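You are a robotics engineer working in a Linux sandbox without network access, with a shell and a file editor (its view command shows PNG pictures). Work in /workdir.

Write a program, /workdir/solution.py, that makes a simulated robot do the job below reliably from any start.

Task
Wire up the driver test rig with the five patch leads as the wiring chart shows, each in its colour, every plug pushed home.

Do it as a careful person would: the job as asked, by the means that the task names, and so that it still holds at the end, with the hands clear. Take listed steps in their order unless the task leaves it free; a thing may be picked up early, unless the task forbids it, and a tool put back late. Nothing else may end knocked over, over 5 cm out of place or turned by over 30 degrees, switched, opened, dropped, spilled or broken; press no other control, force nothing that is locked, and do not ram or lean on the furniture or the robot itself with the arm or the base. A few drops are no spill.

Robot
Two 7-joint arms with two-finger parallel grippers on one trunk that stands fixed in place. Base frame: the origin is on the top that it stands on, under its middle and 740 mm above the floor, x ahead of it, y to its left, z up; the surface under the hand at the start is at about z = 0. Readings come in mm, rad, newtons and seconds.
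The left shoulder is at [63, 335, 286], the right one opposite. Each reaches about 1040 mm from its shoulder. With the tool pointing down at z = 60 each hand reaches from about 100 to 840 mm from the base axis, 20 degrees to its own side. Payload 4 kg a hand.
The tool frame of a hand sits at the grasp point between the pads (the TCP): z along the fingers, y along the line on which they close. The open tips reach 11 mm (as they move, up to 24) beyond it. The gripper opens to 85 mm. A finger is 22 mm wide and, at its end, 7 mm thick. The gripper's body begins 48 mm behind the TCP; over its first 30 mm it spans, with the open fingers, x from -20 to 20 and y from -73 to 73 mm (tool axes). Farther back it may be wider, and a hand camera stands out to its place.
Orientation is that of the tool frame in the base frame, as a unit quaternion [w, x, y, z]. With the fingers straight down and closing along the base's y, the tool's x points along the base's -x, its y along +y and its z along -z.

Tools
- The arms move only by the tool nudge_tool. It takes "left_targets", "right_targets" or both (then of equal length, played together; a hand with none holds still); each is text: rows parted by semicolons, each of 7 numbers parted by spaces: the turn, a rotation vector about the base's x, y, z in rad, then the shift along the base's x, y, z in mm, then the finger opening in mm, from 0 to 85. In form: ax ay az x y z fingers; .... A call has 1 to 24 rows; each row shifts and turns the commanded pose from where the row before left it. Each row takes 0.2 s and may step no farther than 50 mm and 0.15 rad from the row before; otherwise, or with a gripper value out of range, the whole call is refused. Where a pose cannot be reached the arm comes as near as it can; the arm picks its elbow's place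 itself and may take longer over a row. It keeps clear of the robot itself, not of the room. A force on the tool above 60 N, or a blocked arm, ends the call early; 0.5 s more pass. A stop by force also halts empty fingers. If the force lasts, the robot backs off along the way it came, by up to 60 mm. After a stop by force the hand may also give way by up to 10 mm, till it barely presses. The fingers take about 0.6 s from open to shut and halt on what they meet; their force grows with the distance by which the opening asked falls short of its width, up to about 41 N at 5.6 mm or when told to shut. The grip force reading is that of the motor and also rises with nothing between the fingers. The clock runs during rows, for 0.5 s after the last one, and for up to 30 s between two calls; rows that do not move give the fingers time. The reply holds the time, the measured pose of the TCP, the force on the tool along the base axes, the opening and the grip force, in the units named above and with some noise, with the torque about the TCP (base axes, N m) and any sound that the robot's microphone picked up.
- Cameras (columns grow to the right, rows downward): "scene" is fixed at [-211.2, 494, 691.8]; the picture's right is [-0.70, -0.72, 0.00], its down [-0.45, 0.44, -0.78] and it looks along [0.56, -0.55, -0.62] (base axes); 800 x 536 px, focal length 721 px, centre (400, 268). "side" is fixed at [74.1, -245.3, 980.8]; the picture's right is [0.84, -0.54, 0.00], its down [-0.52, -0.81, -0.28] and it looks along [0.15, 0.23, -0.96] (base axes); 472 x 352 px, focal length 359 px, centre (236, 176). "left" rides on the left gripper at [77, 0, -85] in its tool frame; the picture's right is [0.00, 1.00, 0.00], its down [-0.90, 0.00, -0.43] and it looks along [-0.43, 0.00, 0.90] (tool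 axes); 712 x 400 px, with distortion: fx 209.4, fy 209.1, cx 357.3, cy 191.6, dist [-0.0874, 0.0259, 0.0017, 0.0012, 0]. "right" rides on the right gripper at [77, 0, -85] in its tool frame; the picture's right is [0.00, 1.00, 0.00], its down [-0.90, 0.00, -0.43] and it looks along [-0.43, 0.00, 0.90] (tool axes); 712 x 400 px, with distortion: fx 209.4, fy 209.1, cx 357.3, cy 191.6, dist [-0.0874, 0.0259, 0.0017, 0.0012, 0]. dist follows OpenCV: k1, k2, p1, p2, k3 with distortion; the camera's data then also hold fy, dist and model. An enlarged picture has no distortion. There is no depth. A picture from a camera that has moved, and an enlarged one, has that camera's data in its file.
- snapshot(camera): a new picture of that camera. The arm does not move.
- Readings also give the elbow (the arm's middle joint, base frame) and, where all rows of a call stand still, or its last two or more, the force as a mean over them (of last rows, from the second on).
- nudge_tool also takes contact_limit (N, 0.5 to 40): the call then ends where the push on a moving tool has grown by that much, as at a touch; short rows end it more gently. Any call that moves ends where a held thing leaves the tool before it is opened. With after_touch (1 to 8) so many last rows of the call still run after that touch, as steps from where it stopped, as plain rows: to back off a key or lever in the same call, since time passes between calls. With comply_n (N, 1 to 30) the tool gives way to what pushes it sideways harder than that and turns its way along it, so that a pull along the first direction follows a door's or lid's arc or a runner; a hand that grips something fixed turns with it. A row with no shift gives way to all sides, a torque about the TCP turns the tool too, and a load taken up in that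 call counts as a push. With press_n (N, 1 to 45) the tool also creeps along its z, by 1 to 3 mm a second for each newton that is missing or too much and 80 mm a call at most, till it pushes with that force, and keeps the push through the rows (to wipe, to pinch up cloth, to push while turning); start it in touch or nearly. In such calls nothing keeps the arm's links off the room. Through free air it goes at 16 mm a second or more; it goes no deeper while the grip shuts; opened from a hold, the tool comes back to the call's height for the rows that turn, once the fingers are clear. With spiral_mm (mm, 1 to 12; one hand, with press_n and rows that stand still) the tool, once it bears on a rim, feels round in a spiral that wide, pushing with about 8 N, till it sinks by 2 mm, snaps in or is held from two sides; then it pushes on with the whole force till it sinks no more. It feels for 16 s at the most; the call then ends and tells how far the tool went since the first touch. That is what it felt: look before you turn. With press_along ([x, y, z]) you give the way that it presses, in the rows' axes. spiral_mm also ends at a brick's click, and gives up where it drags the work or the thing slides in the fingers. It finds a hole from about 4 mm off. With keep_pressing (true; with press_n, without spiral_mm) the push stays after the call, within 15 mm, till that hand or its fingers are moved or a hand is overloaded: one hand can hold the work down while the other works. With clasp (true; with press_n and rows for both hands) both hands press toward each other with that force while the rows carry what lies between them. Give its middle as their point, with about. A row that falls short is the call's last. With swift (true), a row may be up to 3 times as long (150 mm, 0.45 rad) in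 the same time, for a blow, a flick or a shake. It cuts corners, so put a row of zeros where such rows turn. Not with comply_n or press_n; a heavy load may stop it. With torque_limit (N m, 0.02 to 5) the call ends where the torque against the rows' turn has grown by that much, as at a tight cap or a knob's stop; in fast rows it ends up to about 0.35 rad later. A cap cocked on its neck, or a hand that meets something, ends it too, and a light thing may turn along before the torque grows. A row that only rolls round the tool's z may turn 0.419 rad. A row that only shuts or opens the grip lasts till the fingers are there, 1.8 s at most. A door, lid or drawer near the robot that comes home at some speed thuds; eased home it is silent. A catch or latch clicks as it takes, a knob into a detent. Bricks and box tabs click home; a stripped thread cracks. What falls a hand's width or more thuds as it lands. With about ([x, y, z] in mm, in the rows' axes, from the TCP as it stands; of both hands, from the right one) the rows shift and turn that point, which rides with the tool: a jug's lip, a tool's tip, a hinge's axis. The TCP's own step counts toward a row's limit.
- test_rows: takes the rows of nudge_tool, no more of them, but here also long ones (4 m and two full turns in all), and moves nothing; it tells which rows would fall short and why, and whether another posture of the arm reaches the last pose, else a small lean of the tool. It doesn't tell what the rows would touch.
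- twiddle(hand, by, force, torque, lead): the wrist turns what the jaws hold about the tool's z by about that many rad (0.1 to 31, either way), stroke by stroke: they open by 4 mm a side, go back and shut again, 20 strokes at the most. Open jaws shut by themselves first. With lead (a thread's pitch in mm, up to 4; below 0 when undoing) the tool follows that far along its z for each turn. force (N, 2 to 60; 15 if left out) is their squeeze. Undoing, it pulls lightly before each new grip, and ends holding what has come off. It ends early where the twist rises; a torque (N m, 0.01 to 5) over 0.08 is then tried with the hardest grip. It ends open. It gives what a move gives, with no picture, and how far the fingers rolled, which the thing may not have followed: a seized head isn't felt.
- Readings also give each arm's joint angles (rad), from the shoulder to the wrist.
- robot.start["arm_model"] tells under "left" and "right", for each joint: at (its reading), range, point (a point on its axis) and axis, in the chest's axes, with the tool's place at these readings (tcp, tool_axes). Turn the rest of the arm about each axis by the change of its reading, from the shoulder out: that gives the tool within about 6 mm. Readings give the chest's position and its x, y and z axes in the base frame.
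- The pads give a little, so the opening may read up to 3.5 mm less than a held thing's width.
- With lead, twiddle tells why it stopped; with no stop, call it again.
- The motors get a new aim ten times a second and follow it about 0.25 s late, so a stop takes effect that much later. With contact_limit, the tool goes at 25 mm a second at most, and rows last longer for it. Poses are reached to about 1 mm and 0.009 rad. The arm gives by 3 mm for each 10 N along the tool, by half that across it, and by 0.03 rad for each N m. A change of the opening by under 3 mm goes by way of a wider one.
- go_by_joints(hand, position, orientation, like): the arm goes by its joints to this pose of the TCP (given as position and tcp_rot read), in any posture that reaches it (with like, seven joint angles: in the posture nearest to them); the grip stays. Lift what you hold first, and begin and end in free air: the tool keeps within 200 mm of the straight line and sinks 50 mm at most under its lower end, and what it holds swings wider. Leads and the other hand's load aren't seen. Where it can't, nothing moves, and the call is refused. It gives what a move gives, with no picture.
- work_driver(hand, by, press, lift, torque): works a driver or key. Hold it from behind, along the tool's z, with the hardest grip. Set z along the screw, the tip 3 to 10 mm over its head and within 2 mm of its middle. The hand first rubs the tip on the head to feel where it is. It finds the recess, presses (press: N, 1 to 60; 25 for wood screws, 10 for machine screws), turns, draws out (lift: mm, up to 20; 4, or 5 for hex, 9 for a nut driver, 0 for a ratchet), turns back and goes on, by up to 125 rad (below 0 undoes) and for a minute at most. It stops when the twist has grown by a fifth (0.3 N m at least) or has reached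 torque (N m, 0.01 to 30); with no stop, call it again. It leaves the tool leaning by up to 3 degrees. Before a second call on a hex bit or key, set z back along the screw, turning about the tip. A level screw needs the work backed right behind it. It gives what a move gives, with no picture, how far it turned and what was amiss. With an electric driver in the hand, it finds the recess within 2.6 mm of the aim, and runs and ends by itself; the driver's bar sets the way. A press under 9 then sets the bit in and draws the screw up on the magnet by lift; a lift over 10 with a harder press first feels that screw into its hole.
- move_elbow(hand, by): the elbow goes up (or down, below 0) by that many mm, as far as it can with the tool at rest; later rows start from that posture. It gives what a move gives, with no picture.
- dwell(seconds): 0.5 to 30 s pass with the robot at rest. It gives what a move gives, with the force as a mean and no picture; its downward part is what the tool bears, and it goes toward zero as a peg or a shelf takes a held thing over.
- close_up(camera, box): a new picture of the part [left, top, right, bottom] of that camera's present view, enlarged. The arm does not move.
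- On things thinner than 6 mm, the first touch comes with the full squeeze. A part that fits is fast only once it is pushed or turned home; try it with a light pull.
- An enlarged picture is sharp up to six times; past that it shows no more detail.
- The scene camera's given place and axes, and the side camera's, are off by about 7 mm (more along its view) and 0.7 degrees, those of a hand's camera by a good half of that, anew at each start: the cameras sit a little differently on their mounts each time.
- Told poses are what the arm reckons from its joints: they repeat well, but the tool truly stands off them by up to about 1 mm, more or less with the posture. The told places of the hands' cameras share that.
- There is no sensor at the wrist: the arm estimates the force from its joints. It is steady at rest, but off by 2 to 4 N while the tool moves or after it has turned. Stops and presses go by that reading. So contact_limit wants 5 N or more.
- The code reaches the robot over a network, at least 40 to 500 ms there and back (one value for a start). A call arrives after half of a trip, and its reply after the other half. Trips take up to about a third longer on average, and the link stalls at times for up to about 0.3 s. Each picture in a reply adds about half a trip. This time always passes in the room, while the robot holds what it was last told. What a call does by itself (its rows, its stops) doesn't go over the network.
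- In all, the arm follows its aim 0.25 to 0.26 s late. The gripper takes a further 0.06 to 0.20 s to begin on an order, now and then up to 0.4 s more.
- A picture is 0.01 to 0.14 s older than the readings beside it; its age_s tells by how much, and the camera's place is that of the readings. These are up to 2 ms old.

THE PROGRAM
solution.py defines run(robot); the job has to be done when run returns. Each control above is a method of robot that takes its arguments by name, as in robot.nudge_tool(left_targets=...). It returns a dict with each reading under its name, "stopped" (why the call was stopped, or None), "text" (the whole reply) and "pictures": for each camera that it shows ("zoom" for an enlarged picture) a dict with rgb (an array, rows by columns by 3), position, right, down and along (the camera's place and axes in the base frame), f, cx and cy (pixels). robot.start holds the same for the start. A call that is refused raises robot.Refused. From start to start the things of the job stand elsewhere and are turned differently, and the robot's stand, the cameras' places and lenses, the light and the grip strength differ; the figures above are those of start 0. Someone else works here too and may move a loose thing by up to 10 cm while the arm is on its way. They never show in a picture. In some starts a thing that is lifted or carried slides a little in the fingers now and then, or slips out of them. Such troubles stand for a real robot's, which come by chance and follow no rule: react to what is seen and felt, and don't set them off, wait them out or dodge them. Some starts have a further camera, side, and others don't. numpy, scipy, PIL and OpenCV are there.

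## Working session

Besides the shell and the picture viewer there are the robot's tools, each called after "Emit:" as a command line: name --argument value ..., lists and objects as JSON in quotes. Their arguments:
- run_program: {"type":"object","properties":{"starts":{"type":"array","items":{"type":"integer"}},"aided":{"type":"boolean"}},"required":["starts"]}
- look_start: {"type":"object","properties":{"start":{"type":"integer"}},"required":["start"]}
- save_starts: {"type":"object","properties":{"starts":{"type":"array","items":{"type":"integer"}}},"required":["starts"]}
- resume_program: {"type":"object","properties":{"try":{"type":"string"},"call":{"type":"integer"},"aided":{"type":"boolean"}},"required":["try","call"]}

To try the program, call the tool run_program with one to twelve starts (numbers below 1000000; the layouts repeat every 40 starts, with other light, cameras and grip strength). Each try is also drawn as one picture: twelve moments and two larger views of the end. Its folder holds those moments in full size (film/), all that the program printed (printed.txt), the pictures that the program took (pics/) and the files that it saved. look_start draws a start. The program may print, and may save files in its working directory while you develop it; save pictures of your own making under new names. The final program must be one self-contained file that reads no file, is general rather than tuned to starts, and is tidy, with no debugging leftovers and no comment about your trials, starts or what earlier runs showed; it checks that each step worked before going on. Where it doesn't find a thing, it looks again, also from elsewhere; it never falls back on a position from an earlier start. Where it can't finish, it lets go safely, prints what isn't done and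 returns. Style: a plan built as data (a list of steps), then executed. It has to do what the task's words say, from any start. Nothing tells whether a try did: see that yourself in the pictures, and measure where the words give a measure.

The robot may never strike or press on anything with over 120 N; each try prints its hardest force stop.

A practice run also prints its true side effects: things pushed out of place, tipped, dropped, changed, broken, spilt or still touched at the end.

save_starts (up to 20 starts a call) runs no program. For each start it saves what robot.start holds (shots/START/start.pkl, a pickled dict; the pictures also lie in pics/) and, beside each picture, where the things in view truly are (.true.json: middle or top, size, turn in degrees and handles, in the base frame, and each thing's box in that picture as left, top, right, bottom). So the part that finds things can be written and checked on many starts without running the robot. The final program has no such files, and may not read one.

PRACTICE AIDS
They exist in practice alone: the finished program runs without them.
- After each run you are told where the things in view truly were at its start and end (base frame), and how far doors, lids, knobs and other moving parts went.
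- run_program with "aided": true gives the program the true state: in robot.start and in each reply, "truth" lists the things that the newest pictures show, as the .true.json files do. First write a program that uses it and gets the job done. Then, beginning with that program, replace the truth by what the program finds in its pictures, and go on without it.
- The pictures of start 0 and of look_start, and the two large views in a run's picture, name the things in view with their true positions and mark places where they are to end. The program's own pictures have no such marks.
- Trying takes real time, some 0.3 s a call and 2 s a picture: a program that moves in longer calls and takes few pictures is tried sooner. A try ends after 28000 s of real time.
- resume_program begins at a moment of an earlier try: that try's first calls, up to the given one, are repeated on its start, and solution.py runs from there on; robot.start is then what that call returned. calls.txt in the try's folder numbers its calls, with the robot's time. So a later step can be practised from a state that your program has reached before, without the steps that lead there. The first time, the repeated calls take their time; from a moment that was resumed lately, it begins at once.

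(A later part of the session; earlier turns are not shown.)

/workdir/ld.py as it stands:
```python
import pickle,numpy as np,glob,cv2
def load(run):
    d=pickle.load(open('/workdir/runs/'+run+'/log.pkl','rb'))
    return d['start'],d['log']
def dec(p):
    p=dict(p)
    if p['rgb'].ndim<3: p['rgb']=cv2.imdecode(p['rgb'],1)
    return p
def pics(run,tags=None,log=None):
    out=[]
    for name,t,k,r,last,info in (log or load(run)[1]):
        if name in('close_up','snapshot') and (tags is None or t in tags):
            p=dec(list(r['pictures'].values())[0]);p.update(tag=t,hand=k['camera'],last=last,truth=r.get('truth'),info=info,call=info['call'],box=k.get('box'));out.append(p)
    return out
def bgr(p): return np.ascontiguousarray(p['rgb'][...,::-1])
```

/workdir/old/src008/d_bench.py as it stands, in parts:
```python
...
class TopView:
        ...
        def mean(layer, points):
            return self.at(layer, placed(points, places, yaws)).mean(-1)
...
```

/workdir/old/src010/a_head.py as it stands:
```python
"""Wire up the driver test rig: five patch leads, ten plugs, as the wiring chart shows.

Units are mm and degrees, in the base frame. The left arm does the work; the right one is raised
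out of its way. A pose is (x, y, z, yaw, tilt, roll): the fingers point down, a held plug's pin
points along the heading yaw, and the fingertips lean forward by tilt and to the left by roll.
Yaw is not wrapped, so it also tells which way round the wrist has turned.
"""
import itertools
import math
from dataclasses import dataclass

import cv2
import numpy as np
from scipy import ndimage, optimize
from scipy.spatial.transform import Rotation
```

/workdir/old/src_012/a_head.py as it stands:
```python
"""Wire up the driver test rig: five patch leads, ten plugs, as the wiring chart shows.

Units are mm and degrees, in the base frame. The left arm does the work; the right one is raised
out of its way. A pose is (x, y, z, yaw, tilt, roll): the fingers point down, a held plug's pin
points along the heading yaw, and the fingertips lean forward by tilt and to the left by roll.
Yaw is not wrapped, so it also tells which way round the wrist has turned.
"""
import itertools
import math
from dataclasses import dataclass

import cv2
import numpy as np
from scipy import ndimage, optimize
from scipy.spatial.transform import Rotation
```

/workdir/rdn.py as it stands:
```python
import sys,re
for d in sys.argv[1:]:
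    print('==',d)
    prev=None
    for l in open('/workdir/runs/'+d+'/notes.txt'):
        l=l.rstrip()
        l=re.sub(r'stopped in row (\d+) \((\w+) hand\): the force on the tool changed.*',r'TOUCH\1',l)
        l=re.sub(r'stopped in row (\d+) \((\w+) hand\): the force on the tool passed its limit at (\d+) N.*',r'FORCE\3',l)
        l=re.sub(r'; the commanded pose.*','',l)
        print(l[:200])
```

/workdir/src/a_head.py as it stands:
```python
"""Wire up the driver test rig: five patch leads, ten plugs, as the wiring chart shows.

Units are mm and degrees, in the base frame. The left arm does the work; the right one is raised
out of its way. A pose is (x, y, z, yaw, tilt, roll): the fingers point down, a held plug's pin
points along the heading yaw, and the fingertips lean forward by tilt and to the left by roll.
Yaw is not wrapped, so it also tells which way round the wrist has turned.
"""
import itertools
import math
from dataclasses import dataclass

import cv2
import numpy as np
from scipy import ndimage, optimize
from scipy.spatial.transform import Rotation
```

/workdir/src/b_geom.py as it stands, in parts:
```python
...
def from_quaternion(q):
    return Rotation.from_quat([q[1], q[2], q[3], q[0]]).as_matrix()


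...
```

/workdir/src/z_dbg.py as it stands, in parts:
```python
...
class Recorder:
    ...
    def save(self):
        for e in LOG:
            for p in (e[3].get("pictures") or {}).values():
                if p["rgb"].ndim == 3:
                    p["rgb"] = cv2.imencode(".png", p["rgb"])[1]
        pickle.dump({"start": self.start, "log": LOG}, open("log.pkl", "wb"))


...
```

Emit:
run_program --starts '[25,26,31,10,0,3,6,7,8,12,13,15]' --aided true

```text
start 25: the program ran to its end; ended at 488 s after 266 calls; force stops 0; side effects: none; picture: runs/013_start25/film.png
truly, at the start (base frame, mm): red patch lead middle [185.0, 269.0, 2.0]; red banana plug middle [192.0, 383.0, 6.0], turned -14.0 degrees; red banana plug middle [232.0, 373.0, 6.0], turned -14.0 degrees; yellow patch lead middle [277.0, -54.0, 2.0]; yellow banana plug middle [245.0, 56.0, 6.0], turned 6.0 degrees; yellow banana plug middle [287.0, 60.0, 6.0], turned 6.0 degrees; black patch lead middle [296.0, -283.0, 2.0]; black banana plug middle [214.0, -203.0, 6.0], turned 35.0 degrees; black banana plug middle [248.0, -179.0, 6.0], turned 35.0 degrees; blue patch lead middle [396.0, 134.0, 2.0]; blue banana plug middle [355.0, 241.0, 6.0], turned 10.0 degrees; blue banana plug middle [396.0, 248.0, 6.0], turned 10.0 degrees; green patch lead middle [378.0, -207.0, 2.0]; green banana plug middle [346.0, -97.0, 6.0], turned 6.0 degrees; green banana plug middle [388.0, -93.0, 6.0], turned 6.0 degrees; wiring chart middle [643.0, -6.0, 133.0], turned -88.0 degrees
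truly, at the end (base frame, mm): red patch lead middle [382.0, 225.0, 16.0]; red banana plug middle [422.0, 151.0, 36.0], turned -88.0 degrees; red banana plug middle [422.0, 281.0, 36.0], turned -90.0 degrees; yellow patch lead middle [344.0, 126.0, 18.0]; yellow banana plug middle [422.0, 24.0, 36.0], turned -91.0 degrees; yellow banana plug middle [422.0, 229.0, 36.0], turned -89.0 degrees; black patch lead middle [316.0, 33.0, 16.0]; black banana plug middle [422.0, 99.0, 36.0], turned -88.0 degrees; black banana plug middle [422.0, -25.0, 36.0], turned -88.0 degrees; blue patch lead middle [374.0, -123.0, 14.0]; blue banana plug middle [422.0, -203.0, 36.0], turned -89.0 degrees; blue banana plug middle [423.0, -79.0, 36.0], turned -89.0 degrees; green patch lead middle [382.0, -174.0, 15.0]; green banana plug middle [423.0, -255.0, 36.0], turned -89.0 degrees; green banana plug middle [423.0, -128.0, 36.0], turned -90.0 degrees; wiring chart middle [643.0, -6.0, 133.0], turned -88.0 degrees
10 []
All five leads are wired.

start 26: the program ran to its end; ended at 473 s after 249 calls; force stops 0; side effects: none; picture: runs/013_start26/film.png
truly, at the start (base frame, mm): red patch lead middle [150.0, 253.0, 2.0]; red banana plug middle [194.0, 359.0, 6.0], turned -33.0 degrees; red banana plug middle [229.0, 336.0, 6.0], turned -33.0 degrees; yellow patch lead middle [193.0, -69.0, 2.0]; yellow banana plug middle [153.0, 38.0, 6.0], turned 10.0 degrees; yellow banana plug middle [194.0, 45.0, 6.0], turned 10.0 degrees; black patch lead middle [249.0, -363.0, 2.0]; black banana plug middle [245.0, -249.0, 6.0], turned -9.0 degrees; black banana plug middle [287.0, -255.0, 6.0], turned -9.0 degrees; blue patch lead middle [306.0, 191.0,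 2.0]; blue banana plug middle [340.0, 300.0, 6.0], turned -28.0 degrees; blue banana plug middle [378.0, 281.0, 6.0], turned -28.0 degrees; green patch lead middle [347.0, -176.0, 2.0]; green banana plug middle [335.0, -62.0, 6.0], turned -5.0 degrees; green banana plug middle [377.0, -65.0, 6.0], turned -5.0 degrees; wiring chart middle [649.0, -10.0, 133.0], turned -90.0 degrees
truly, at the end (base frame, mm): red patch lead middle [325.0, 216.0, 31.0]; red banana plug middle [422.0, 281.0, 36.0], turned -90.0 degrees; red banana plug middle [422.0, 151.0, 36.0], turned -90.0 degrees; yellow patch lead middle [326.0, 126.0, 17.0]; yellow banana plug middle [422.0, 229.0, 36.0], turned -89.0 degrees; yellow banana plug middle [422.0, 24.0, 36.0], turned -90.0 degrees; black patch lead middle [315.0, 35.0, 17.0]; black banana plug middle [422.0, 99.0, 36.0], turned -90.0 degrees; black banana plug middle [423.0, -25.0, 36.0], turned -90.0 degrees; blue patch lead middle [327.0, -143.0, 18.0]; blue banana plug middle [423.0, -203.0, 36.0], turned -89.0 degrees; blue banana plug middle [423.0, -79.0, 36.0], turned -91.0 degrees; green patch lead middle [328.0, -193.0, 17.0]; green banana plug middle [423.0, -255.0, 36.0], turned -90.0 degrees; green banana plug middle [423.0, -128.0, 36.0], turned -90.0 degrees; wiring chart middle [649.0, -10.0, 133.0], turned -90.0 degrees
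10 []
All five leads are wired.

start 31: the program ran to its end; ended at 532 s after 301 calls; force stops 0; side effects: none; picture: runs/013_start31/film.png
truly, at the start (base frame, mm): red patch lead middle [143.0, 159.0, 2.0]; red banana plug middle [140.0, 273.0, 6.0], turned -9.0 degrees; red banana plug middle [181.0, 267.0, 6.0], turned -9.0 degrees; yellow patch lead middle [219.0, -20.0, 2.0]; yellow banana plug middle [238.0, 93.0, 6.0], turned -20.0 degrees; yellow banana plug middle [277.0, 79.0, 6.0], turned -20.0 degrees; black patch lead middle [305.0, -258.0, 3.0]; black banana plug middle [230.0, -170.0, 6.0], turned 29.0 degrees; black banana plug middle [267.0, -149.0, 6.0], turned 30.0 degrees; blue patch lead middle [319.0, 108.0, 2.0]; blue banana plug middle [302.0, 222.0, 6.0], turned -7.0 degrees; blue banana plug middle [344.0, 217.0, 6.0], turned -7.0 degrees; green patch lead middle [307.0, -266.0, 5.0]; green banana plug middle [345.0, -157.0, 6.0], turned -35.0 degrees; green banana plug middle [382.0, -181.0, 6.0], turned -32.0 degrees; wiring chart middle [641.0, -20.0, 133.0], turned -91.0 degrees
truly, at the end (base frame, mm): red patch lead middle [323.0, 202.0, 29.0]; red banana plug middle [422.0, 281.0, 36.0], turned 93.0 degrees; red banana plug middle [422.0, 151.0, 36.0], turned 91.0 degrees; yellow patch lead middle [359.0, 134.0, 14.0]; yellow banana plug middle [422.0, 24.0, 36.0], turned -88.0 degrees; yellow banana plug middle [422.0, 229.0, 36.0], turned -89.0 degrees; black patch lead middle [363.0, 10.0, 31.0]; black banana plug middle [422.0, 99.0, 36.0], turned 91.0 degrees; black banana plug middle [422.0, -25.0, 36.0], turned -89.0 degrees; blue patch lead middle [316.0, -152.0, 19.0]; blue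 banana plug middle [422.0, -79.0, 36.0], turned -90.0 degrees; blue banana plug middle [422.0, -203.0, 36.0], turned -90.0 degrees; green patch lead middle [336.0, -195.0, 19.0]; green banana plug middle [422.0, -255.0, 36.0], turned 91.0 degrees; green banana plug middle [422.0, -128.0, 36.0], turned 89.0 degrees; wiring chart middle [641.0, -20.0, 133.0], turned -91.0 degrees
10 ['pop']
All five leads are wired.

start 10: the program ran to its end; ended at 485 s after 243 calls; force stops 0; side effects: none; picture: runs/013_start10/film.png
truly, at the start (base frame, mm): red patch lead middle [238.0, 264.0, 2.0]; red banana plug middle [225.0, 378.0, 6.0], turned -4.0 degrees; red banana plug middle [267.0, 375.0, 6.0], turned -4.0 degrees; yellow patch lead middle [241.0, -135.0, 2.0]; yellow banana plug middle [166.0, -49.0, 6.0], turned 31.0 degrees; yellow banana plug middle [202.0, -28.0, 6.0], turned 31.0 degrees; black patch lead middle [297.0, -370.0, 2.0]; black banana plug middle [236.0, -273.0, 6.0], turned 22.0 degrees; black banana plug middle [275.0, -257.0, 6.0], turned 22.0 degrees; blue patch lead middle [356.0, 115.0, 2.0]; blue banana plug middle [304.0, 217.0, 6.0], turned 16.0 degrees; blue banana plug middle [345.0, 229.0, 6.0], turned 16.0 degrees; green patch lead middle [386.0, -220.0, 2.0]; green banana plug middle [326.0, -124.0, 6.0], turned 24.0 degrees; green banana plug middle [364.0, -106.0, 6.0], turned 24.0 degrees; wiring chart middle [649.0, -10.0, 133.0], turned -90.0 degrees
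truly, at the end (base frame, mm): red patch lead middle [316.0, 212.0, 16.0]; red banana plug middle [422.0, 281.0, 36.0], turned -89.0 degrees; red banana plug middle [422.0, 151.0, 36.0], turned -90.0 degrees; yellow patch lead middle [325.0, 125.0, 17.0]; yellow banana plug middle [422.0, 229.0, 36.0], turned -88.0 degrees; yellow banana plug middle [422.0, 24.0, 36.0], turned -90.0 degrees; black patch lead middle [327.0, 35.0, 16.0]; black banana plug middle [422.0, -25.0, 36.0], turned -90.0 degrees; black banana plug middle [422.0, 99.0, 36.0], turned -89.0 degrees; blue patch lead middle [327.0, -139.0, 19.0]; blue banana plug middle [423.0, -203.0, 36.0], turned -90.0 degrees; blue banana plug middle [422.0, -79.0, 36.0], turned -92.0 degrees; green patch lead middle [328.0, -192.0, 18.0]; green banana plug middle [423.0, -255.0, 36.0], turned -90.0 degrees; green banana plug middle [423.0, -128.0, 36.0], turned -90.0 degrees; wiring chart middle [649.0, -10.0, 133.0], turned -90.0 degrees
10 []
All five leads are wired.

start 0: the program ran to its end; ended at 515 s after 233 calls; force stops 0; side effects: none; picture: runs/013_start0/film.png
truly, at the start (base frame, mm): red patch lead middle [314.0, 196.0, 2.0]; red banana plug middle [301.0, 308.0, 6.0], turned 2.0 degrees; red banana plug middle [343.0, 309.0, 6.0], turned 2.0 degrees; yellow patch lead middle [244.0, -91.0, 2.0]; yellow banana plug middle [217.0, 21.0, 6.0], turned 3.0 degrees; yellow banana plug middle [259.0, 23.0, 6.0], turned 3.0 degrees; black patch lead middle [195.0, -325.0, 2.0]; black banana plug middle [220.0, -213.0, 6.0], turned -23.0 degrees; black banana plug middle [259.0, -229.0, 6.0], turned -23.0 degrees; blue patch lead middle [392.0, 24.0, 2.0];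 blue banana plug middle [342.0, 126.0, 6.0], turned 18.0 degrees; blue banana plug middle [382.0, 139.0, 6.0], turned 18.0 degrees; green patch lead middle [359.0, -202.0, 2.0]; green banana plug middle [357.0, -87.0, 6.0], turned -9.0 degrees; green banana plug middle [399.0, -94.0, 6.0], turned -9.0 degrees; wiring chart middle [649.0, -11.0, 133.0], turned -90.0 degrees
truly, at the end (base frame, mm): red patch lead middle [358.0, 220.0, 14.0]; red banana plug middle [422.0, 281.0, 36.0], turned -89.0 degrees; red banana plug middle [422.0, 151.0, 36.0], turned -90.0 degrees; yellow patch lead middle [344.0, 127.0, 19.0]; yellow banana plug middle [422.0, 24.0, 36.0], turned -90.0 degrees; yellow banana plug middle [422.0, 229.0, 36.0], turned -89.0 degrees; black patch lead middle [386.0, 58.0, 13.0]; black banana plug middle [422.0, -25.0, 36.0], turned -90.0 degrees; black banana plug middle [422.0, 99.0, 36.0], turned -91.0 degrees; blue patch lead middle [369.0, -129.0, 19.0]; blue banana plug middle [423.0, -203.0, 36.0], turned -90.0 degrees; blue banana plug middle [422.0, -79.0, 36.0], turned -91.0 degrees; green patch lead middle [326.0, -191.0, 16.0]; green banana plug middle [422.0, -255.0, 36.0], turned -89.0 degrees; green banana plug middle [422.0, -128.0, 36.0], turned -91.0 degrees; wiring chart middle [649.0, -11.0, 133.0], turned -90.0 degrees
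10 []
All five leads are wired.

start 3: the program ran to its end; ended at 451 s after 235 calls; force stops 0; side effects: none; picture: runs/013_start3/film.png
truly, at the start (base frame, mm): red patch lead middle [284.0, 242.0, 2.0]; red banana plug middle [199.0, 319.0, 6.0], turned 37.0 degrees; red banana plug middle [233.0, 344.0, 6.0], turned 37.0 degrees; yellow patch lead middle [132.0, -152.0, 2.0]; yellow banana plug middle [140.0, -37.0, 6.0], turned -14.0 degrees; yellow banana plug middle [180.0, -48.0, 6.0], turned -14.0 degrees; black patch lead middle [280.0, -319.0, 2.0]; black banana plug middle [213.0, -226.0, 6.0], turned 25.0 degrees; black banana plug middle [251.0, -208.0, 6.0], turned 25.0 degrees; blue patch lead middle [328.0, 119.0, 2.0]; blue banana plug middle [355.0, 230.0, 6.0], turned -22.0 degrees; blue banana plug middle [382.0, 219.0, 6.0], turned -19.0 degrees; green patch lead middle [383.0, -114.0, 2.0]; green banana plug middle [324.0, -16.0, 6.0], turned 21.0 degrees; green banana plug middle [363.0, -1.0, 6.0], turned 21.0 degrees; wiring chart middle [649.0, -10.0, 133.0], turned -90.0 degrees
truly, at the end (base frame, mm): red patch lead middle [354.0, 219.0, 15.0]; red banana plug middle [422.0, 281.0, 36.0], turned -88.0 degrees; red banana plug middle [422.0, 151.0, 36.0], turned -89.0 degrees; yellow patch lead middle [325.0, 124.0, 19.0]; yellow banana plug middle [422.0, 229.0, 36.0], turned -89.0 degrees; yellow banana plug middle [422.0, 24.0, 36.0], turned -89.0 degrees; black patch lead middle [316.0, 34.0, 15.0]; black banana plug middle [422.0, 99.0, 36.0], turned -89.0 degrees; black banana plug middle [422.0, -25.0, 36.0], turned -89.0 degrees; blue patch lead middle [328.0, -143.0, 16.0]; blue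 banana plug middle [423.0, -203.0, 36.0], turned -90.0 degrees; blue banana plug middle [423.0, -79.0, 36.0], turned -90.0 degrees; green patch lead middle [383.0, -179.0, 21.0]; green banana plug middle [423.0, -255.0, 36.0], turned -90.0 degrees; green banana plug middle [423.0, -128.0, 36.0], turned -90.0 degrees; wiring chart middle [649.0, -10.0, 133.0], turned -90.0 degrees
10 []
All five leads are wired.

start 6: the program ran to its end; ended at 575 s after 299 calls; force stops 0; side effects: none; picture: runs/013_start6/film.png
truly, at the start (base frame, mm): red patch lead middle [166.0, 77.0, 2.0]; red banana plug middle [96.0, 170.0, 6.0], turned 8.0 degrees; red banana plug middle [138.0, 176.0, 6.0], turned 8.0 degrees; yellow patch lead middle [154.0, -101.0, 2.0]; yellow banana plug middle [164.0, 13.0, 6.0], turned -15.0 degrees; yellow banana plug middle [204.0, 2.0, 6.0], turned -15.0 degrees; black patch lead middle [205.0, -329.0, 2.0]; black banana plug middle [153.0, -226.0, 6.0], turned 16.0 degrees; black banana plug middle [194.0, -215.0, 6.0], turned 16.0 degrees; blue patch lead middle [255.0, 53.0, 2.0]; blue banana plug middle [268.0, 168.0, 6.0], turned -22.0 degrees; blue banana plug middle [307.0, 153.0, 6.0], turned -22.0 degrees; green patch lead middle [267.0, -170.0, 2.0]; green banana plug middle [269.0, -56.0, 6.0], turned -11.0 degrees; green banana plug middle [310.0, -64.0, 6.0], turned -11.0 degrees; wiring chart middle [599.0, -60.0, 133.0], turned -90.0 degrees
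truly, at the end (base frame, mm): red patch lead middle [270.0, 145.0, 17.0]; red banana plug middle [372.0, 231.0, 36.0], turned -89.0 degrees; red banana plug middle [372.0, 101.0, 36.0], turned -89.0 degrees; yellow patch lead middle [293.0, 76.0, 19.0]; yellow banana plug middle [372.0, -26.0, 36.0], turned -91.0 degrees; yellow banana plug middle [372.0, 179.0, 36.0], turned -88.0 degrees; black patch lead middle [277.0, -15.0, 18.0]; black banana plug middle [372.0, -75.0, 36.0], turned -90.0 degrees; black banana plug middle [372.0, 49.0, 36.0], turned -89.0 degrees; blue patch lead middle [265.0, -195.0, 18.0]; blue banana plug middle [372.0, -129.0, 36.0], turned -91.0 degrees; blue banana plug middle [372.0, -253.0, 36.0], turned -90.0 degrees; green patch lead middle [336.0, -223.0, 14.0]; green banana plug middle [372.0, -305.0, 36.0], turned -88.0 degrees; green banana plug middle [373.0, -178.0, 36.0], turned -90.0 degrees; wiring chart middle [599.0, -60.0, 133.0], turned -90.0 degrees
The yellow lead: the plug did not snap home.
The red lead: the arm was stopped: stopped in row 1 (left hand): the held thing left the tool; the commanded pose is now the measured one.
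10 []
All five leads are wired.

start 7: the program ran to its end; ended at 463 s after 249 calls; force stops 0; side effects: none; picture: runs/013_start7/film.png
truly, at the start (base frame, mm): red patch lead middle [263.0, 195.0, 2.0]; red banana plug middle [240.0, 307.0, 6.0], turned 1.0 degrees; red banana plug middle [282.0, 308.0, 6.0], turned 1.0 degrees; yellow patch lead middle [169.0, -61.0, 2.0]; yellow banana plug middle [199.0, 50.0, 6.0], turned -25.0 degrees; yellow banana plug middle [237.0, 32.0, 6.0], turned -25.0 degrees; black patch lead middle [224.0, -318.0, 2.0]; black banana plug middle [213.0, -204.0, 6.0], turned -5.0 degrees; black banana plug middle [255.0, -208.0, 6.0], turned -5.0 degrees; blue patch lead middle [327.0, 46.0, 3.0]; blue banana plug middle [323.0, 139.0, 6.0], turned 8.0 degrees; blue banana plug middle [365.0, 145.0, 6.0], turned 8.0 degrees; green patch lead middle [319.0, -136.0, 2.0]; green banana plug middle [336.0, -23.0, 6.0], turned -19.0 degrees; green banana plug middle [376.0, -37.0, 6.0], turned -19.0 degrees; wiring chart middle [649.0, -10.0, 133.0], turned -90.0 degrees
truly, at the end (base frame, mm): red patch lead middle [358.0, 219.0, 15.0]; red banana plug middle [422.0, 281.0, 36.0], turned -91.0 degrees; red banana plug middle [422.0, 151.0, 36.0], turned -90.0 degrees; yellow patch lead middle [343.0, 126.0, 19.0]; yellow banana plug middle [422.0, 24.0, 36.0], turned -90.0 degrees; yellow banana plug middle [422.0, 229.0, 36.0], turned -90.0 degrees; black patch lead middle [316.0, 34.0, 17.0]; black banana plug middle [422.0, 99.0, 36.0], turned -90.0 degrees; black banana plug middle [423.0, -25.0, 36.0], turned -90.0 degrees; blue patch lead middle [328.0, -123.0, 18.0]; blue banana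 plug middle [423.0, -79.0, 36.0], turned -89.0 degrees; blue banana plug middle [423.0, -203.0, 36.0], turned -90.0 degrees; green patch lead middle [386.0, -173.0, 14.0]; green banana plug middle [423.0, -255.0, 36.0], turned -90.0 degrees; green banana plug middle [423.0, -128.0, 36.0], turned -91.0 degrees; wiring chart middle [649.0, -10.0, 133.0], turned -90.0 degrees
10 []
All five leads are wired.

start 8: the program ran to its end; ended at 506 s after 278 calls; force stops 0; side effects: none; picture: runs/013_start8/film.png
truly, at the start (base frame, mm): red patch lead middle [82.0, 107.0, 2.0]; red banana plug middle [99.0, 220.0, 6.0], turned -19.0 degrees; red banana plug middle [139.0, 206.0, 6.0], turned -19.0 degrees; yellow patch lead middle [220.0, -161.0, 2.0]; yellow banana plug middle [145.0, -75.0, 6.0], turned 30.0 degrees; yellow banana plug middle [182.0, -54.0, 6.0], turned 30.0 degrees; black patch lead middle [263.0, -377.0, 2.0]; black banana plug middle [183.0, -295.0, 6.0], turned 34.0 degrees; black banana plug middle [218.0, -272.0, 6.0], turned 34.0 degrees; blue patch lead middle [270.0, -47.0, 2.0]; blue banana plug middle [258.0, 58.0, 6.0], turned -32.0 degrees; blue banana plug middle [294.0, 36.0, 6.0], turned -32.0 degrees; green patch lead middle [255.0, -228.0, 3.0]; green banana plug middle [237.0, -113.0, 6.0], turned -7.0 degrees; green banana plug middle [278.0, -118.0, 6.0], turned -7.0 degrees; wiring chart middle [599.0, -60.0, 133.0], turned -90.0 degrees
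truly, at the end (base frame, mm): red patch lead middle [291.0, 184.0, 25.0]; red banana plug middle [372.0, 231.0, 36.0], turned -92.0 degrees; red banana plug middle [372.0, 101.0, 36.0], turned -90.0 degrees; yellow patch lead middle [276.0, 76.0, 18.0]; yellow banana plug middle [372.0, 179.0, 36.0], turned -89.0 degrees; yellow banana plug middle [372.0, -26.0, 36.0], turned -89.0 degrees; black patch lead middle [332.0, 6.0, 13.0]; black banana plug middle [372.0, -75.0, 36.0], turned -90.0 degrees; black banana plug middle [372.0, 49.0, 36.0], turned -86.0 degrees; blue patch lead middle [274.0, -168.0, 22.0]; blue banana plug middle [372.0, -253.0, 36.0], turned -91.0 degrees; blue banana plug middle [372.0, -129.0, 36.0], turned 92.0 degrees; green patch lead middle [267.0, -253.0, 17.0]; green banana plug middle [372.0, -178.0, 36.0], turned -91.0 degrees; green banana plug middle [372.0, -305.0, 36.0], turned -91.0 degrees; wiring chart middle [599.0, -60.0, 133.0], turned -90.0 degrees
The red lead: the plug did not snap home.
10 []
All five leads are wired.

start 12: the program ran to its end; ended at 554 s after 293 calls; force stops 0; side effects: none; picture: runs/013_start12/film.png
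truly, at the start (base frame, mm): red patch lead middle [165.0, 191.0, 2.0]; red banana plug middle [205.0, 299.0, 6.0], turned -31.0 degrees; red banana plug middle [241.0, 277.0, 6.0], turned -31.0 degrees; yellow patch lead middle [245.0, -68.0, 2.0]; yellow banana plug middle [178.0, 24.0, 6.0], turned 25.0 degrees; yellow banana plug middle [216.0, 42.0, 6.0], turned 25.0 degrees; black patch lead middle [345.0, -397.0, 2.0]; black banana plug middle [303.0, -290.0, 6.0], turned 11.0 degrees; black banana plug middle [344.0, -282.0, 6.0], turned 11.0 degrees; blue patch lead middle [337.0, 135.0, 2.0]; blue banana plug middle [316.0, 248.0, 6.0], turned 0.0 degrees; blue banana plug middle [358.0, 248.0, 6.0], turned 0.0 degrees; green patch lead middle [390.0, -125.0, 2.0]; green banana plug middle [321.0, -36.0, 6.0], turned 32.0 degrees; green banana plug middle [357.0, -14.0, 6.0], turned 32.0 degrees; wiring chart middle [649.0, -10.0, 133.0], turned -90.0 degrees
truly, at the end (base frame, mm): red patch lead middle [317.0, 208.0, 16.0]; red banana plug middle [422.0, 281.0, 36.0], turned -88.0 degrees; red banana plug middle [422.0, 151.0, 36.0], turned -91.0 degrees; yellow patch lead middle [327.0, 126.0, 16.0]; yellow banana plug middle [422.0, 229.0, 36.0], turned -89.0 degrees; yellow banana plug middle [422.0, 24.0, 36.0], turned -90.0 degrees; black patch lead middle [347.0, 68.0, 22.0]; black banana plug middle [423.0, -25.0, 36.0], turned -90.0 degrees; black banana plug middle [422.0, 99.0, 36.0], turned 92.0 degrees; blue patch lead middle [338.0, -135.0, 42.0]; blue banana plug middle [423.0, -203.0, 36.0], turned -90.0 degrees; blue banana plug middle [422.0, -79.0, 36.0], turned 90.0 degrees; green patch lead middle [318.0, -186.0, 24.0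]; green banana plug middle [423.0, -255.0, 36.0], turned -90.0 degrees; green banana plug middle [421.0, -128.0, 36.0], turned 91.0 degrees; wiring chart middle [649.0, -10.0, 133.0], turned -90.0 degrees
10 []
All five leads are wired.

start 13: the program ran to its end; ended at 464 s after 245 calls; force stops 0; side effects: none; picture: runs/013_start13/film.png
truly, at the start (base frame, mm): red patch lead middle [311.0, 159.0, 2.0]; red banana plug middle [332.0, 272.0, 6.0], turned -21.0 degrees; red banana plug middle [371.0, 257.0, 6.0], turned -21.0 degrees; yellow patch lead middle [287.0, -127.0, 2.0]; yellow banana plug middle [219.0, -35.0, 6.0], turned 26.0 degrees; yellow banana plug middle [256.0, -17.0, 6.0], turned 26.0 degrees; black patch lead middle [256.0, -364.0, 2.0]; black banana plug middle [226.0, -254.0, 6.0], turned 5.0 degrees; black banana plug middle [268.0, -250.0, 6.0], turned 5.0 degrees; blue patch lead middle [399.0, -60.0, 2.0]; blue banana plug middle [358.0, 45.0, 6.0], turned 15.0 degrees; blue banana plug middle [399.0, 56.0, 6.0], turned 15.0 degrees; green patch lead middle [402.0, -378.0, 2.0]; green banana plug middle [341.0, -281.0, 6.0], turned 21.0 degrees; green banana plug middle [380.0, -266.0, 6.0], turned 21.0 degrees; wiring chart middle [649.0, -110.0, 133.0], turned -90.0 degrees
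truly, at the end (base frame, mm): red patch lead middle [328.0, 114.0, 18.0]; red banana plug middle [422.0, 51.0, 36.0], turned -89.0 degrees; red banana plug middle [422.0, 181.0, 36.0], turned -90.0 degrees; yellow patch lead middle [326.0, 26.0, 17.0]; yellow banana plug middle [422.0, 129.0, 36.0], turned -90.0 degrees; yellow banana plug middle [422.0, -76.0, 36.0], turned -89.0 degrees; black patch lead middle [317.0, -55.0, 24.0]; black banana plug middle [422.0, -125.0, 36.0], turned -89.0 degrees; black banana plug middle [422.0, -1.0, 36.0], turned 91.0 degrees; blue patch lead middle [322.0, -237.0, 25.0]; blue banana plug middle [423.0, -303.0, 36.0], turned -90.0 degrees; blue banana plug middle [423.0, -179.0, 36.0], turned 90.0 degrees; green patch lead middle [316.0, -295.0, 17.0]; green banana plug middle [423.0, -228.0, 36.0], turned -90.0 degrees; green banana plug middle [423.0, -355.0, 36.0], turned -90.0 degrees; wiring chart middle [649.0, -110.0, 133.0], turned -90.0 degrees
10 []
All five leads are wired.

start 15: the program ran to its end; ended at 412 s after 237 calls; force stops 0; side effects: none; picture: runs/013_start15/film.png
truly, at the start (base frame, mm): red patch lead middle [73.0, 2.0, 2.0]; red banana plug middle [89.0, 116.0, 6.0], turned -18.0 degrees; red banana plug middle [129.0, 103.0, 6.0], turned -18.0 degrees; yellow patch lead middle [248.0, -112.0, 3.0]; yellow banana plug middle [218.0, -1.0, 6.0], turned 4.0 degrees; yellow banana plug middle [260.0, 1.0, 6.0], turned 3.0 degrees; black patch lead middle [274.0, -379.0, 2.0]; black banana plug middle [209.0, -284.0, 6.0], turned 24.0 degrees; black banana plug middle [248.0, -268.0, 6.0], turned 24.0 degrees; blue patch lead middle [278.0, 22.0, 2.0];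 blue banana plug middle [306.0, 133.0, 6.0], turned -25.0 degrees; blue banana plug middle [344.0, 115.0, 6.0], turned -25.0 degrees; green patch lead middle [374.0, -248.0, 2.0]; green banana plug middle [341.0, -138.0, 6.0], turned 6.0 degrees; green banana plug middle [383.0, -134.0, 6.0], turned 6.0 degrees; wiring chart middle [639.0, -109.0, 133.0], turned -89.0 degrees
truly, at the end (base frame, mm): red patch lead middle [316.0, 113.0, 17.0]; red banana plug middle [422.0, 181.0, 36.0], turned -88.0 degrees; red banana plug middle [422.0, 51.0, 36.0], turned -91.0 degrees; yellow patch lead middle [326.0, 29.0, 16.0]; yellow banana plug middle [422.0, 129.0, 36.0], turned -89.0 degrees; yellow banana plug middle [422.0, -76.0, 36.0], turned -90.0 degrees; black patch lead middle [333.0, -52.0, 33.0]; black banana plug middle [423.0, -125.0, 36.0], turned -89.0 degrees; black banana plug middle [422.0, -1.0, 36.0], turned 91.0 degrees; blue patch lead middle [382.0, -232.0, 18.0]; blue banana plug middle [423.0, -303.0, 36.0], turned -89.0 degrees; blue banana plug middle [423.0, -179.0, 36.0], turned -90.0 degrees; green patch lead middle [329.0, -293.0, 16.0]; green banana plug middle [423.0, -355.0, 36.0], turned -90.0 degrees; green banana plug middle [423.0, -228.0, 36.0], turned -90.0 degrees; wiring chart middle [639.0, -109.0, 133.0], turned -89.0 degrees
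10 []
All five leads are wired.
```

```bash
cd /workdir; cat > trk.py <<'E'
import sys
from ld import *
run,name,y=sys.argv[1],sys.argv[2],float(sys.argv[3])
st,L=load(run);prev=None
for e in L:
    t=e[3].get('truth');t=t['things'] if isinstance(t,dict) else t
    for x in t or []:
        if x['name']==name+' banana plug' and abs(x['centre'][1]-y)<5 and x['centre'][2]>25:
            k=(x['centre'],x['yaw'],x['tilt'])
            if k!=prev: print(e[5]['call'],e[0],e[1],k)
            prev=k
E
python3 trk.py 013_start12 green -128; python3 rdn.py 013_start12 | cut -c1-150 | head -60
```

```text
204 nudge_tool  ([361.0, -129.0, 36.0], 92.0, 94)
206 nudge_tool  ([401.0, -128.0, 33.0], 92.0, 94)
207 nudge_tool  ([402.0, -129.0, 32.0], 92.0, 94)
208 nudge_tool  ([407.0, -128.0, 33.0], 92.0, 94)
209 nudge_tool  ([393.0, -128.0, 33.0], 92.0, 94)
211 nudge_tool  ([401.0, -129.0, 36.0], 92.0, 94)
212 nudge_tool  ([401.0, -128.0, 37.0], 92.0, 94)
213 nudge_tool  ([411.0, -128.0, 34.0], 91.0, 94)
214 nudge_tool  ([421.0, -128.0, 35.0], 91.0, 93)
216 nudge_tool  ([421.0, -128.0, 35.0], 91.0, 92)
217 nudge_tool  ([421.0, -128.0, 36.0], 91.0, 91)
== 013_start12
15 t21 survey [435.6 12.8 35.9] [-2.4 -1.3 0.3] [ 0.1 -0. -0.1]
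21 t29 order [blue red yellow green black] {}
21 t29 choose blue [[[316.9 248.4] 88.8 1.35] [[358.9 248.4] 88.2 1.34]] 0.38
23 t34 grasp (plug blue [316.2 247.9] 90.0 1.49) cost 0.00 firm True
26 t40 grip [316.2 238.3 25.8 90. 3. 0. ] 24 gap 11.1
26 t40 landing 8 [0.01 [ 175.6 -127.2]] hang [ 245.6 -127.2 400. 0. 3. 0. ]
30 t51 held [-0.6 0.2 0.2] 0.66
33 t57 enter 8 rise 0.00 roll 0.00 depth 0.61 [-0.4 -0.9 0.8] gap 11.1
35 t59 held [-0.6 0.5 -0.6] 0.61
38 t64 enter 8 rise 2.50 roll 0.00 depth 6.70 [-3.3 -0.6 -2.4] gap 11.1
39 t66 push 14 depth 15.9 [-12.2 5.7 1.5] snap False
47 t76 choose blue [[[ 149.3 -144.8] 177.3 1.38]] 1.23
50 t85 grasp (plug blue [ 145.9 -145.4] 177.3 1.47) cost 1.19 firm True
53 t91 grip [ 158.5 -146. 25.8 177.3 3. 0. ] 32 gap 11.1
57 t100 held [-2. 0. 0.] 0.69
60 t106 enter 6 rise 0.00 roll 0.00 depth 6.97 [-3.7 0.7 1.3] gap 11.1
61 t108 push 14 depth 15.8 [-13.7 2.9 4.7] snap False
69 t118 choose red [[[206.8 299. ] 58.8 1.33] [[242.8 277.3] 58.8 1.29]] 3.28
72 t128 grasp (plug red [240.4 275.3] 59.4 1.45) cost 0.29 firm False
75 t134 grip [244.9 276.4 29.2 239.4 12. -8. ] 20 gap 11.1
75 t134 landing None [1.86 [295.6 52.8]] hang [365.6 52.8 400. 0. 3. 0. ]
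77 t145 put down [317.8 216.6 29.1 239.4 12. 0. ]
87 t169 choose red [[[393.8 56.4] -30.0 1.39] [[320.5 217. ] 72.7 1.25]] 0.55
89 t174 grasp (plug red [318.6 216.5] 71.2 1.45) cost 0.30 firm True
92 t180 grip [315.5 207.4 25.8 71.2 3. 0. ] 32 gap 11.1
92 t180 landing 2 [1.69 [235.6 112.8]] hang [305.6 112.8 400. 0. -10. 0. ]
95 t189 held [-0.7 2. -6. ] 0.65
98 t195 enter 2 rise 0.00 roll 0.00 depth 4.86 [-7.5 0.1 2.9] gap 11.1
99 t196 lever 8.19 [-6.3 1.5 8.9] gap 11.1
100 t197 levered 8.29 [-5. 1.9 8.6] gap 11.1
101 t199 push 14 depth 16.2 [-13.8 -0.4 8.3] snap False
110 t210 choose red [[[207.3 124.9] 140.0 1.35]] 0.88
113 t218 grasp (plug red [205.4 126. ] 139.4 1.49) cost 0.80 firm True
116 t224 grip [212.7 119.8 25.8 139.4 3. 0. ] 32 gap 11.1
120 t231 held [-1. 0.2 -0.4] 0.70
123 t237 enter 0 rise 0.00 roll 0.00 depth 8.10 [-1.2 0.5 2. ] gap 11.1
124 t240 push 14 depth 15.7 [-18.5 0.5 8.9] snap False
134 t255 choose yellow [[[217.2 41.7] 112.7 1.38] [[178.9 23.9] 115.7 1.35]] 0.46
136 t261 grasp (plug yellow [215.5 42.7] 112.7 1.49) cost 0.70 firm True
139 t267 grip [219.2 33.8 25.8 112.7 3. 0. ] 32 gap 11.1
139 t267 landing 4 [0.01 [235.6 112.8]] hang [305.6 112.8 400. 0. -10. 0. ]
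142 t277 held [-0.7 0.2 0. ] 0.74
145 t283 enter 4 rise 0.00 roll 0.00 depth 9.06 [-2.8 -0.6 2. ] gap 11.1
146 t285 push 14 depth 15.9 [-12.8 1.9 6.8] snap False
154 t294 choose yellow [[[255.3 117.3] 69.4 1.38]] 0.54
156 t299 grasp (plug yellow [254.1 118.1] 69.4 1.50) cost 0.63 firm True
159 t305 grip [250.7 109.1 25.8 69.4 3. 0. ] 32 gap 11.1
162 t310 held [0. 0. 0.] 0.68
165 t316 enter 1 rise 0.00 roll 0.00 depth 7.75 [-4.9 0.8 1.3] gap 11.1
166 t318 push 14 depth 16.2 [-12.3 -1.7 5.1] snap False
174 t328 choose green [[[322.4 -37.4] 121.2 1.45] [[358.1 -15.3] 121.2 1.44]] 0.55
176 t334 grasp (plug green [320.1 -35.4] 122.4 1.39) cost 1.05 firm True
179 t340 grip [325.3 -43.5 25.8 122.4 3. 0. ] 32 gap 11.1
179 t340 landing 9 [0.00 [ 175.6 -187.2]] hang [ 245.6 -187.2 400. 0. 3. 0. ]
183 t351 held [-1.2 0. 0. ] 0.67
186 t357 enter 9 rise 0.00 roll 0.00 depth 8.60 [-3.4 2.5 1.6] gap 11.1
187 t359 push 14 depth 16.2 [-10.6 4.6 3. ] snap False
197 t373 choose green [[[273.8 -95.8] 66.1 1.31]] 2.34
199 t378 grasp (plug green [273.1 -94.6] 65.6 1.07) cost 0.53 firm True
```

```bash
cd /workdir; for r in 013_start6 013_start8 013_start31; do echo $r; grep -n -B9 -A1 -e 'TROUBLE' -e 'PULL' -e DOUBT runs/$r/notes.txt | cut -d- -f2- | cut -c1-170; done | head -120
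```

```text
013_start6
115 t215 grip [201.7 -7.6 25.8 74.3 3. 0. ] 24 gap 11.2
115 t215 landing 4 [0.33 [244.4 122.6]] hang [314.4 122.7 400. 0. -10. 0. ]
118 t224 held [ 0. -7. 23.4] 0.59
121 t231 enter 4 rise 0.00 roll 0.00 depth 4.17 [-8.2 0.4 3.2] gap 11.2
122 t234 lever 9.30 [ 0. -0.2 -1.3] gap 0.00
123 t235 levered 10.1 [-0.4 0.2 1.4] gap 0.00
124 t237 push 14 depth 25.0 [-0.1 -2. 0.1] None False
125 t239 push 20 depth 27.0 [-15.7 2.6 5.5] None False
126 t241 push 27 depth 27.1 [-26.6 3. 9.2] None False
43:127 t243 PULL 4
128 t246 holding the plug did not snap home 0.00 [331.9 -26.3 61.9 0.1 3.6 0.3]
45:129 t248 TROUBLE the plug did not snap home
1.0, 8: 0.5, 9: 2.0}
136 t256 FEEL 4
-
246 t470 grip [143.1 163.9 29.2 97.6 12. 8. ] 20 gap 11.2
246 t470 landing 2 [0.42 [144.5 42.4]] hang [214.5 42.5 400. 0. -10. 0. ]
249 t479 held [ 0. 0.2 -0.4] 0.66
252 t486 enter 2 rise 0.00 roll 0.00 depth 7.89 [-3.9 -0.3 1. ] gap 11.2
253 t488 push 14 depth 17.0 [-11.8 -1.2 3.2] snap False
261 t498 choose red [[[160.6 -21.8] 151.8 1.39]] 0.84
264 t507 grasp (plug red [161.4 -22. ] 151.2 1.48) cost 0.14 firm True
267 t513 grip [169.8 -26.7 25.8 151.2 3. 0. ] 24 gap 11.5
269 t516 holding the arm was stopped: stopped in row 1 (left hand): the held thing left the tool; the commanded pose is now the measured one 0.00 [171.9 -27.6 95.7 151.3 
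91:270 t518 TROUBLE the arm was stopped: stopped in row 1 (left hand): the held thing left the tool; the commanded pose is now the measured one
276 t528 choose red [[[160.4 -18.4] 144.5 1.39]] 2.76
013_start8
47 t88 push 14 depth 16.7 [-11. -1.1 5.7] snap False
55 t98 choose red [[[188.4 17.7] -78.8 1.37]] 1.19
57 t104 grasp (plug red [188.5 17.1] -78.8 1.50) cost 0.01 firm True
60 t110 grip [183.6 26. 28. -78.8 3. 8. ] 20 gap 11.2
63 t115 held [-0.7 0.2 -0.4] 0.71
66 t121 enter 0 rise 0.00 roll 0.00 depth 7.74 [-2.1 1.4 2.1] gap 11.2
67 t124 push 14 depth 11.4 [-20.6 -2.2 9.3] None False
68 t125 push 20 depth 16.1 [-19.6 -0.9 13.7] None False
69 t127 push 27 depth 16.6 [-25.7 -0.3 17.5] None False
23:71 t130 PULL 0
72 t134 holding the plug did not snap home 0.00 [321.2 230.2 58. 0.1 3.1 -0. ]
25:73 t135 TROUBLE the plug did not snap home
1.0, 3: inf, 4: inf, 5: inf, 6: inf, 7: inf, 8: inf, 9: inf}
80 t144 FEEL 0
013_start31
26 t36 landing 9 [0.29 [275. -67.9]] hang [345. -68. 400. 0. 3. 0.]
29 t45 held [ 0. 0.2 -1.8] 0.66
32 t50 enter 9 rise 0.00 roll 0.00 depth 1.50 [-9. 4.5 2.7] gap 11.0
34 t52 held [ 0. 0.2 -1.4] 0.68
37 t56 enter 9 rise 2.50 roll 0.00 depth 6.37 [-4.5 3.4 -0.5] gap 11.0
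38 t59 push 14 depth 13.1 [-14.9 4.7 1.1] None False
39 t60 push 20 depth 17.0 [-16.4 6.3 2.7] snap False
48 t72 choose green [[[ 402.9 -102.2] 66.1 1.34]] None
52 t80 grip [ 411.7 -255.8 56. -0.1 3. 0. ] 26 gap 11.0
15:52 t80 PULL 9
53 t83 landing None [0.11 [295. -47.9]] hang [365. -48. 400. 0. 3. 0.]
```

```bash
cd /workdir; awk '$1>=199 && $1<=220' runs/013_start12/notes.txt | cut -c1-150; cat > pu.py <<'E'
import sys,re
from ld import *
exec(open('src/a_head.py').read()+open('src/b_geom.py').read())
np.set_printoptions(precision=1,suppress=True,linewidth=200)
R=[]
for run in sys.argv[1:]:
    st,L=load(run);C={e[5]['call']:e for e in L};ent=None
    for l in open(f'runs/{run}/notes.txt'):
        w=l.split()
        if len(w)<3: continue
        if w[2]=='enter': ent=int(w[0]);first=True
        if w[2]=='push' and ent and first:
            first=False;c=int(w[0]);a,b,n=C[ent][3],C[c][3],C[ent-1][3]
            d=np.array(b['left_position'])-n['left_position']
            rot=np.degrees(Rotation.from_matrix(from_quaternion(b['left_tcp_rot'])@from_quaternion(n['left_tcp_rot']).T).as_rotvec())
            R.append([*n['left_position'][:2],*(np.array(n['left_force'])),*(np.array(a['left_force'])),*np.array(b['left_force']),*d,*rot,'snap' in l])
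R=np.array(R,float);np.save('tmp/pu.npy',R)
for lo,hi in((-400,-200),(-200,-100),(-100,0),(0,100),(100,200),(200,400)):
    S=R[(R[:,1]>lo)&(R[:,1]<=hi)];m=S.mean(0);s=S.std(0)
    print(lo,hi,len(S),'F0',m[2:5],'Fent',m[5:8],'F',m[8:11],s[8:11],'d',m[11:14],s[11:14],'rot',m[14:17],'snap %.2f'%m[17])
E
python3 pu.py $(cd runs; ls -d 013_*)
```

```text
199 t378 grasp (plug green [273.1 -94.6] 65.6 1.07) cost 0.53 firm True
202 t383 grip [ 267.9 -106. 25.8 65.6 3. 0. ] 24 gap 11.1
205 t388 held [-0.9 0.2 6. ] 0.51
208 t395 enter 7 rise 0.00 roll 0.00 depth 0.71 [-0.4 0.5 0.8] gap 11.1
210 t396 held [-1.1 0.5 3. ] 0.60
213 t402 enter 7 rise 2.50 roll 0.00 depth 4.85 [-5.3 0.2 -2. ] gap 11.1
214 t404 push 14 depth 14.8 [-13.7 3.2 -1. ] snap False
-400 -200 27 F0 [-0.1 -0.2  0.9] Fent [-3.9  1.2  0.6] F [-11.3   4.3   3.1] [2.3 1.7 1.7] d [21.5  0.  -0.1] [1.2 0.5 1.6] rot [ 0.3  0.6 -0. ] snap 0.93
-200 -100 16 F0 [1.1 1.  0.8] Fent [-4.5  0.8  1.4] F [-12.2   3.6   3.9] [2.5 1.5 2.3] d [21.1  0.1 -0. ] [1.8 0.5 1.1] rot [ 0.3  0.6 -0.1] snap 0.88
-100 0 25 F0 [0.7 0.5 0.4] Fent [-3.6  0.8  1.1] F [-11.3   1.7   3.8] [2.7 1.6 2.1] d [21.8  0.1  0.8] [1.2 0.4 3.2] rot [ 0.3  0.6 -0.1] snap 0.96
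0 100 21 F0 [-0.1  0.7  0.3] Fent [-2.7  0.5  1.4] F [-13.3   1.2   4.4] [1.6 1.5 2.1] d [21.9  0.3  0.2] [0.5 0.5 0.6] rot [ 0.2  0.7 -0.2] snap 1.00
100 200 15 F0 [0.3 0.7 0.7] Fent [-3.3 -0.   1.4] F [-13.4   0.3   5. ] [2.2 1.4 2.1] d [21.6  0.2 -0.1] [0.8 0.4 0.8] rot [ 0.3  0.8 -0.2] snap 0.93
200 400 18 F0 [-0.1  0.8 -0.2] Fent [-2.9 -0.   0.9] F [-14.4  -0.7   5. ] [3.1 1.6 2.7] d [21.3  0.2 -0.1] [1.3 0.7 0.8] rot [ 0.2  0.9 -0.2] snap 0.94
```

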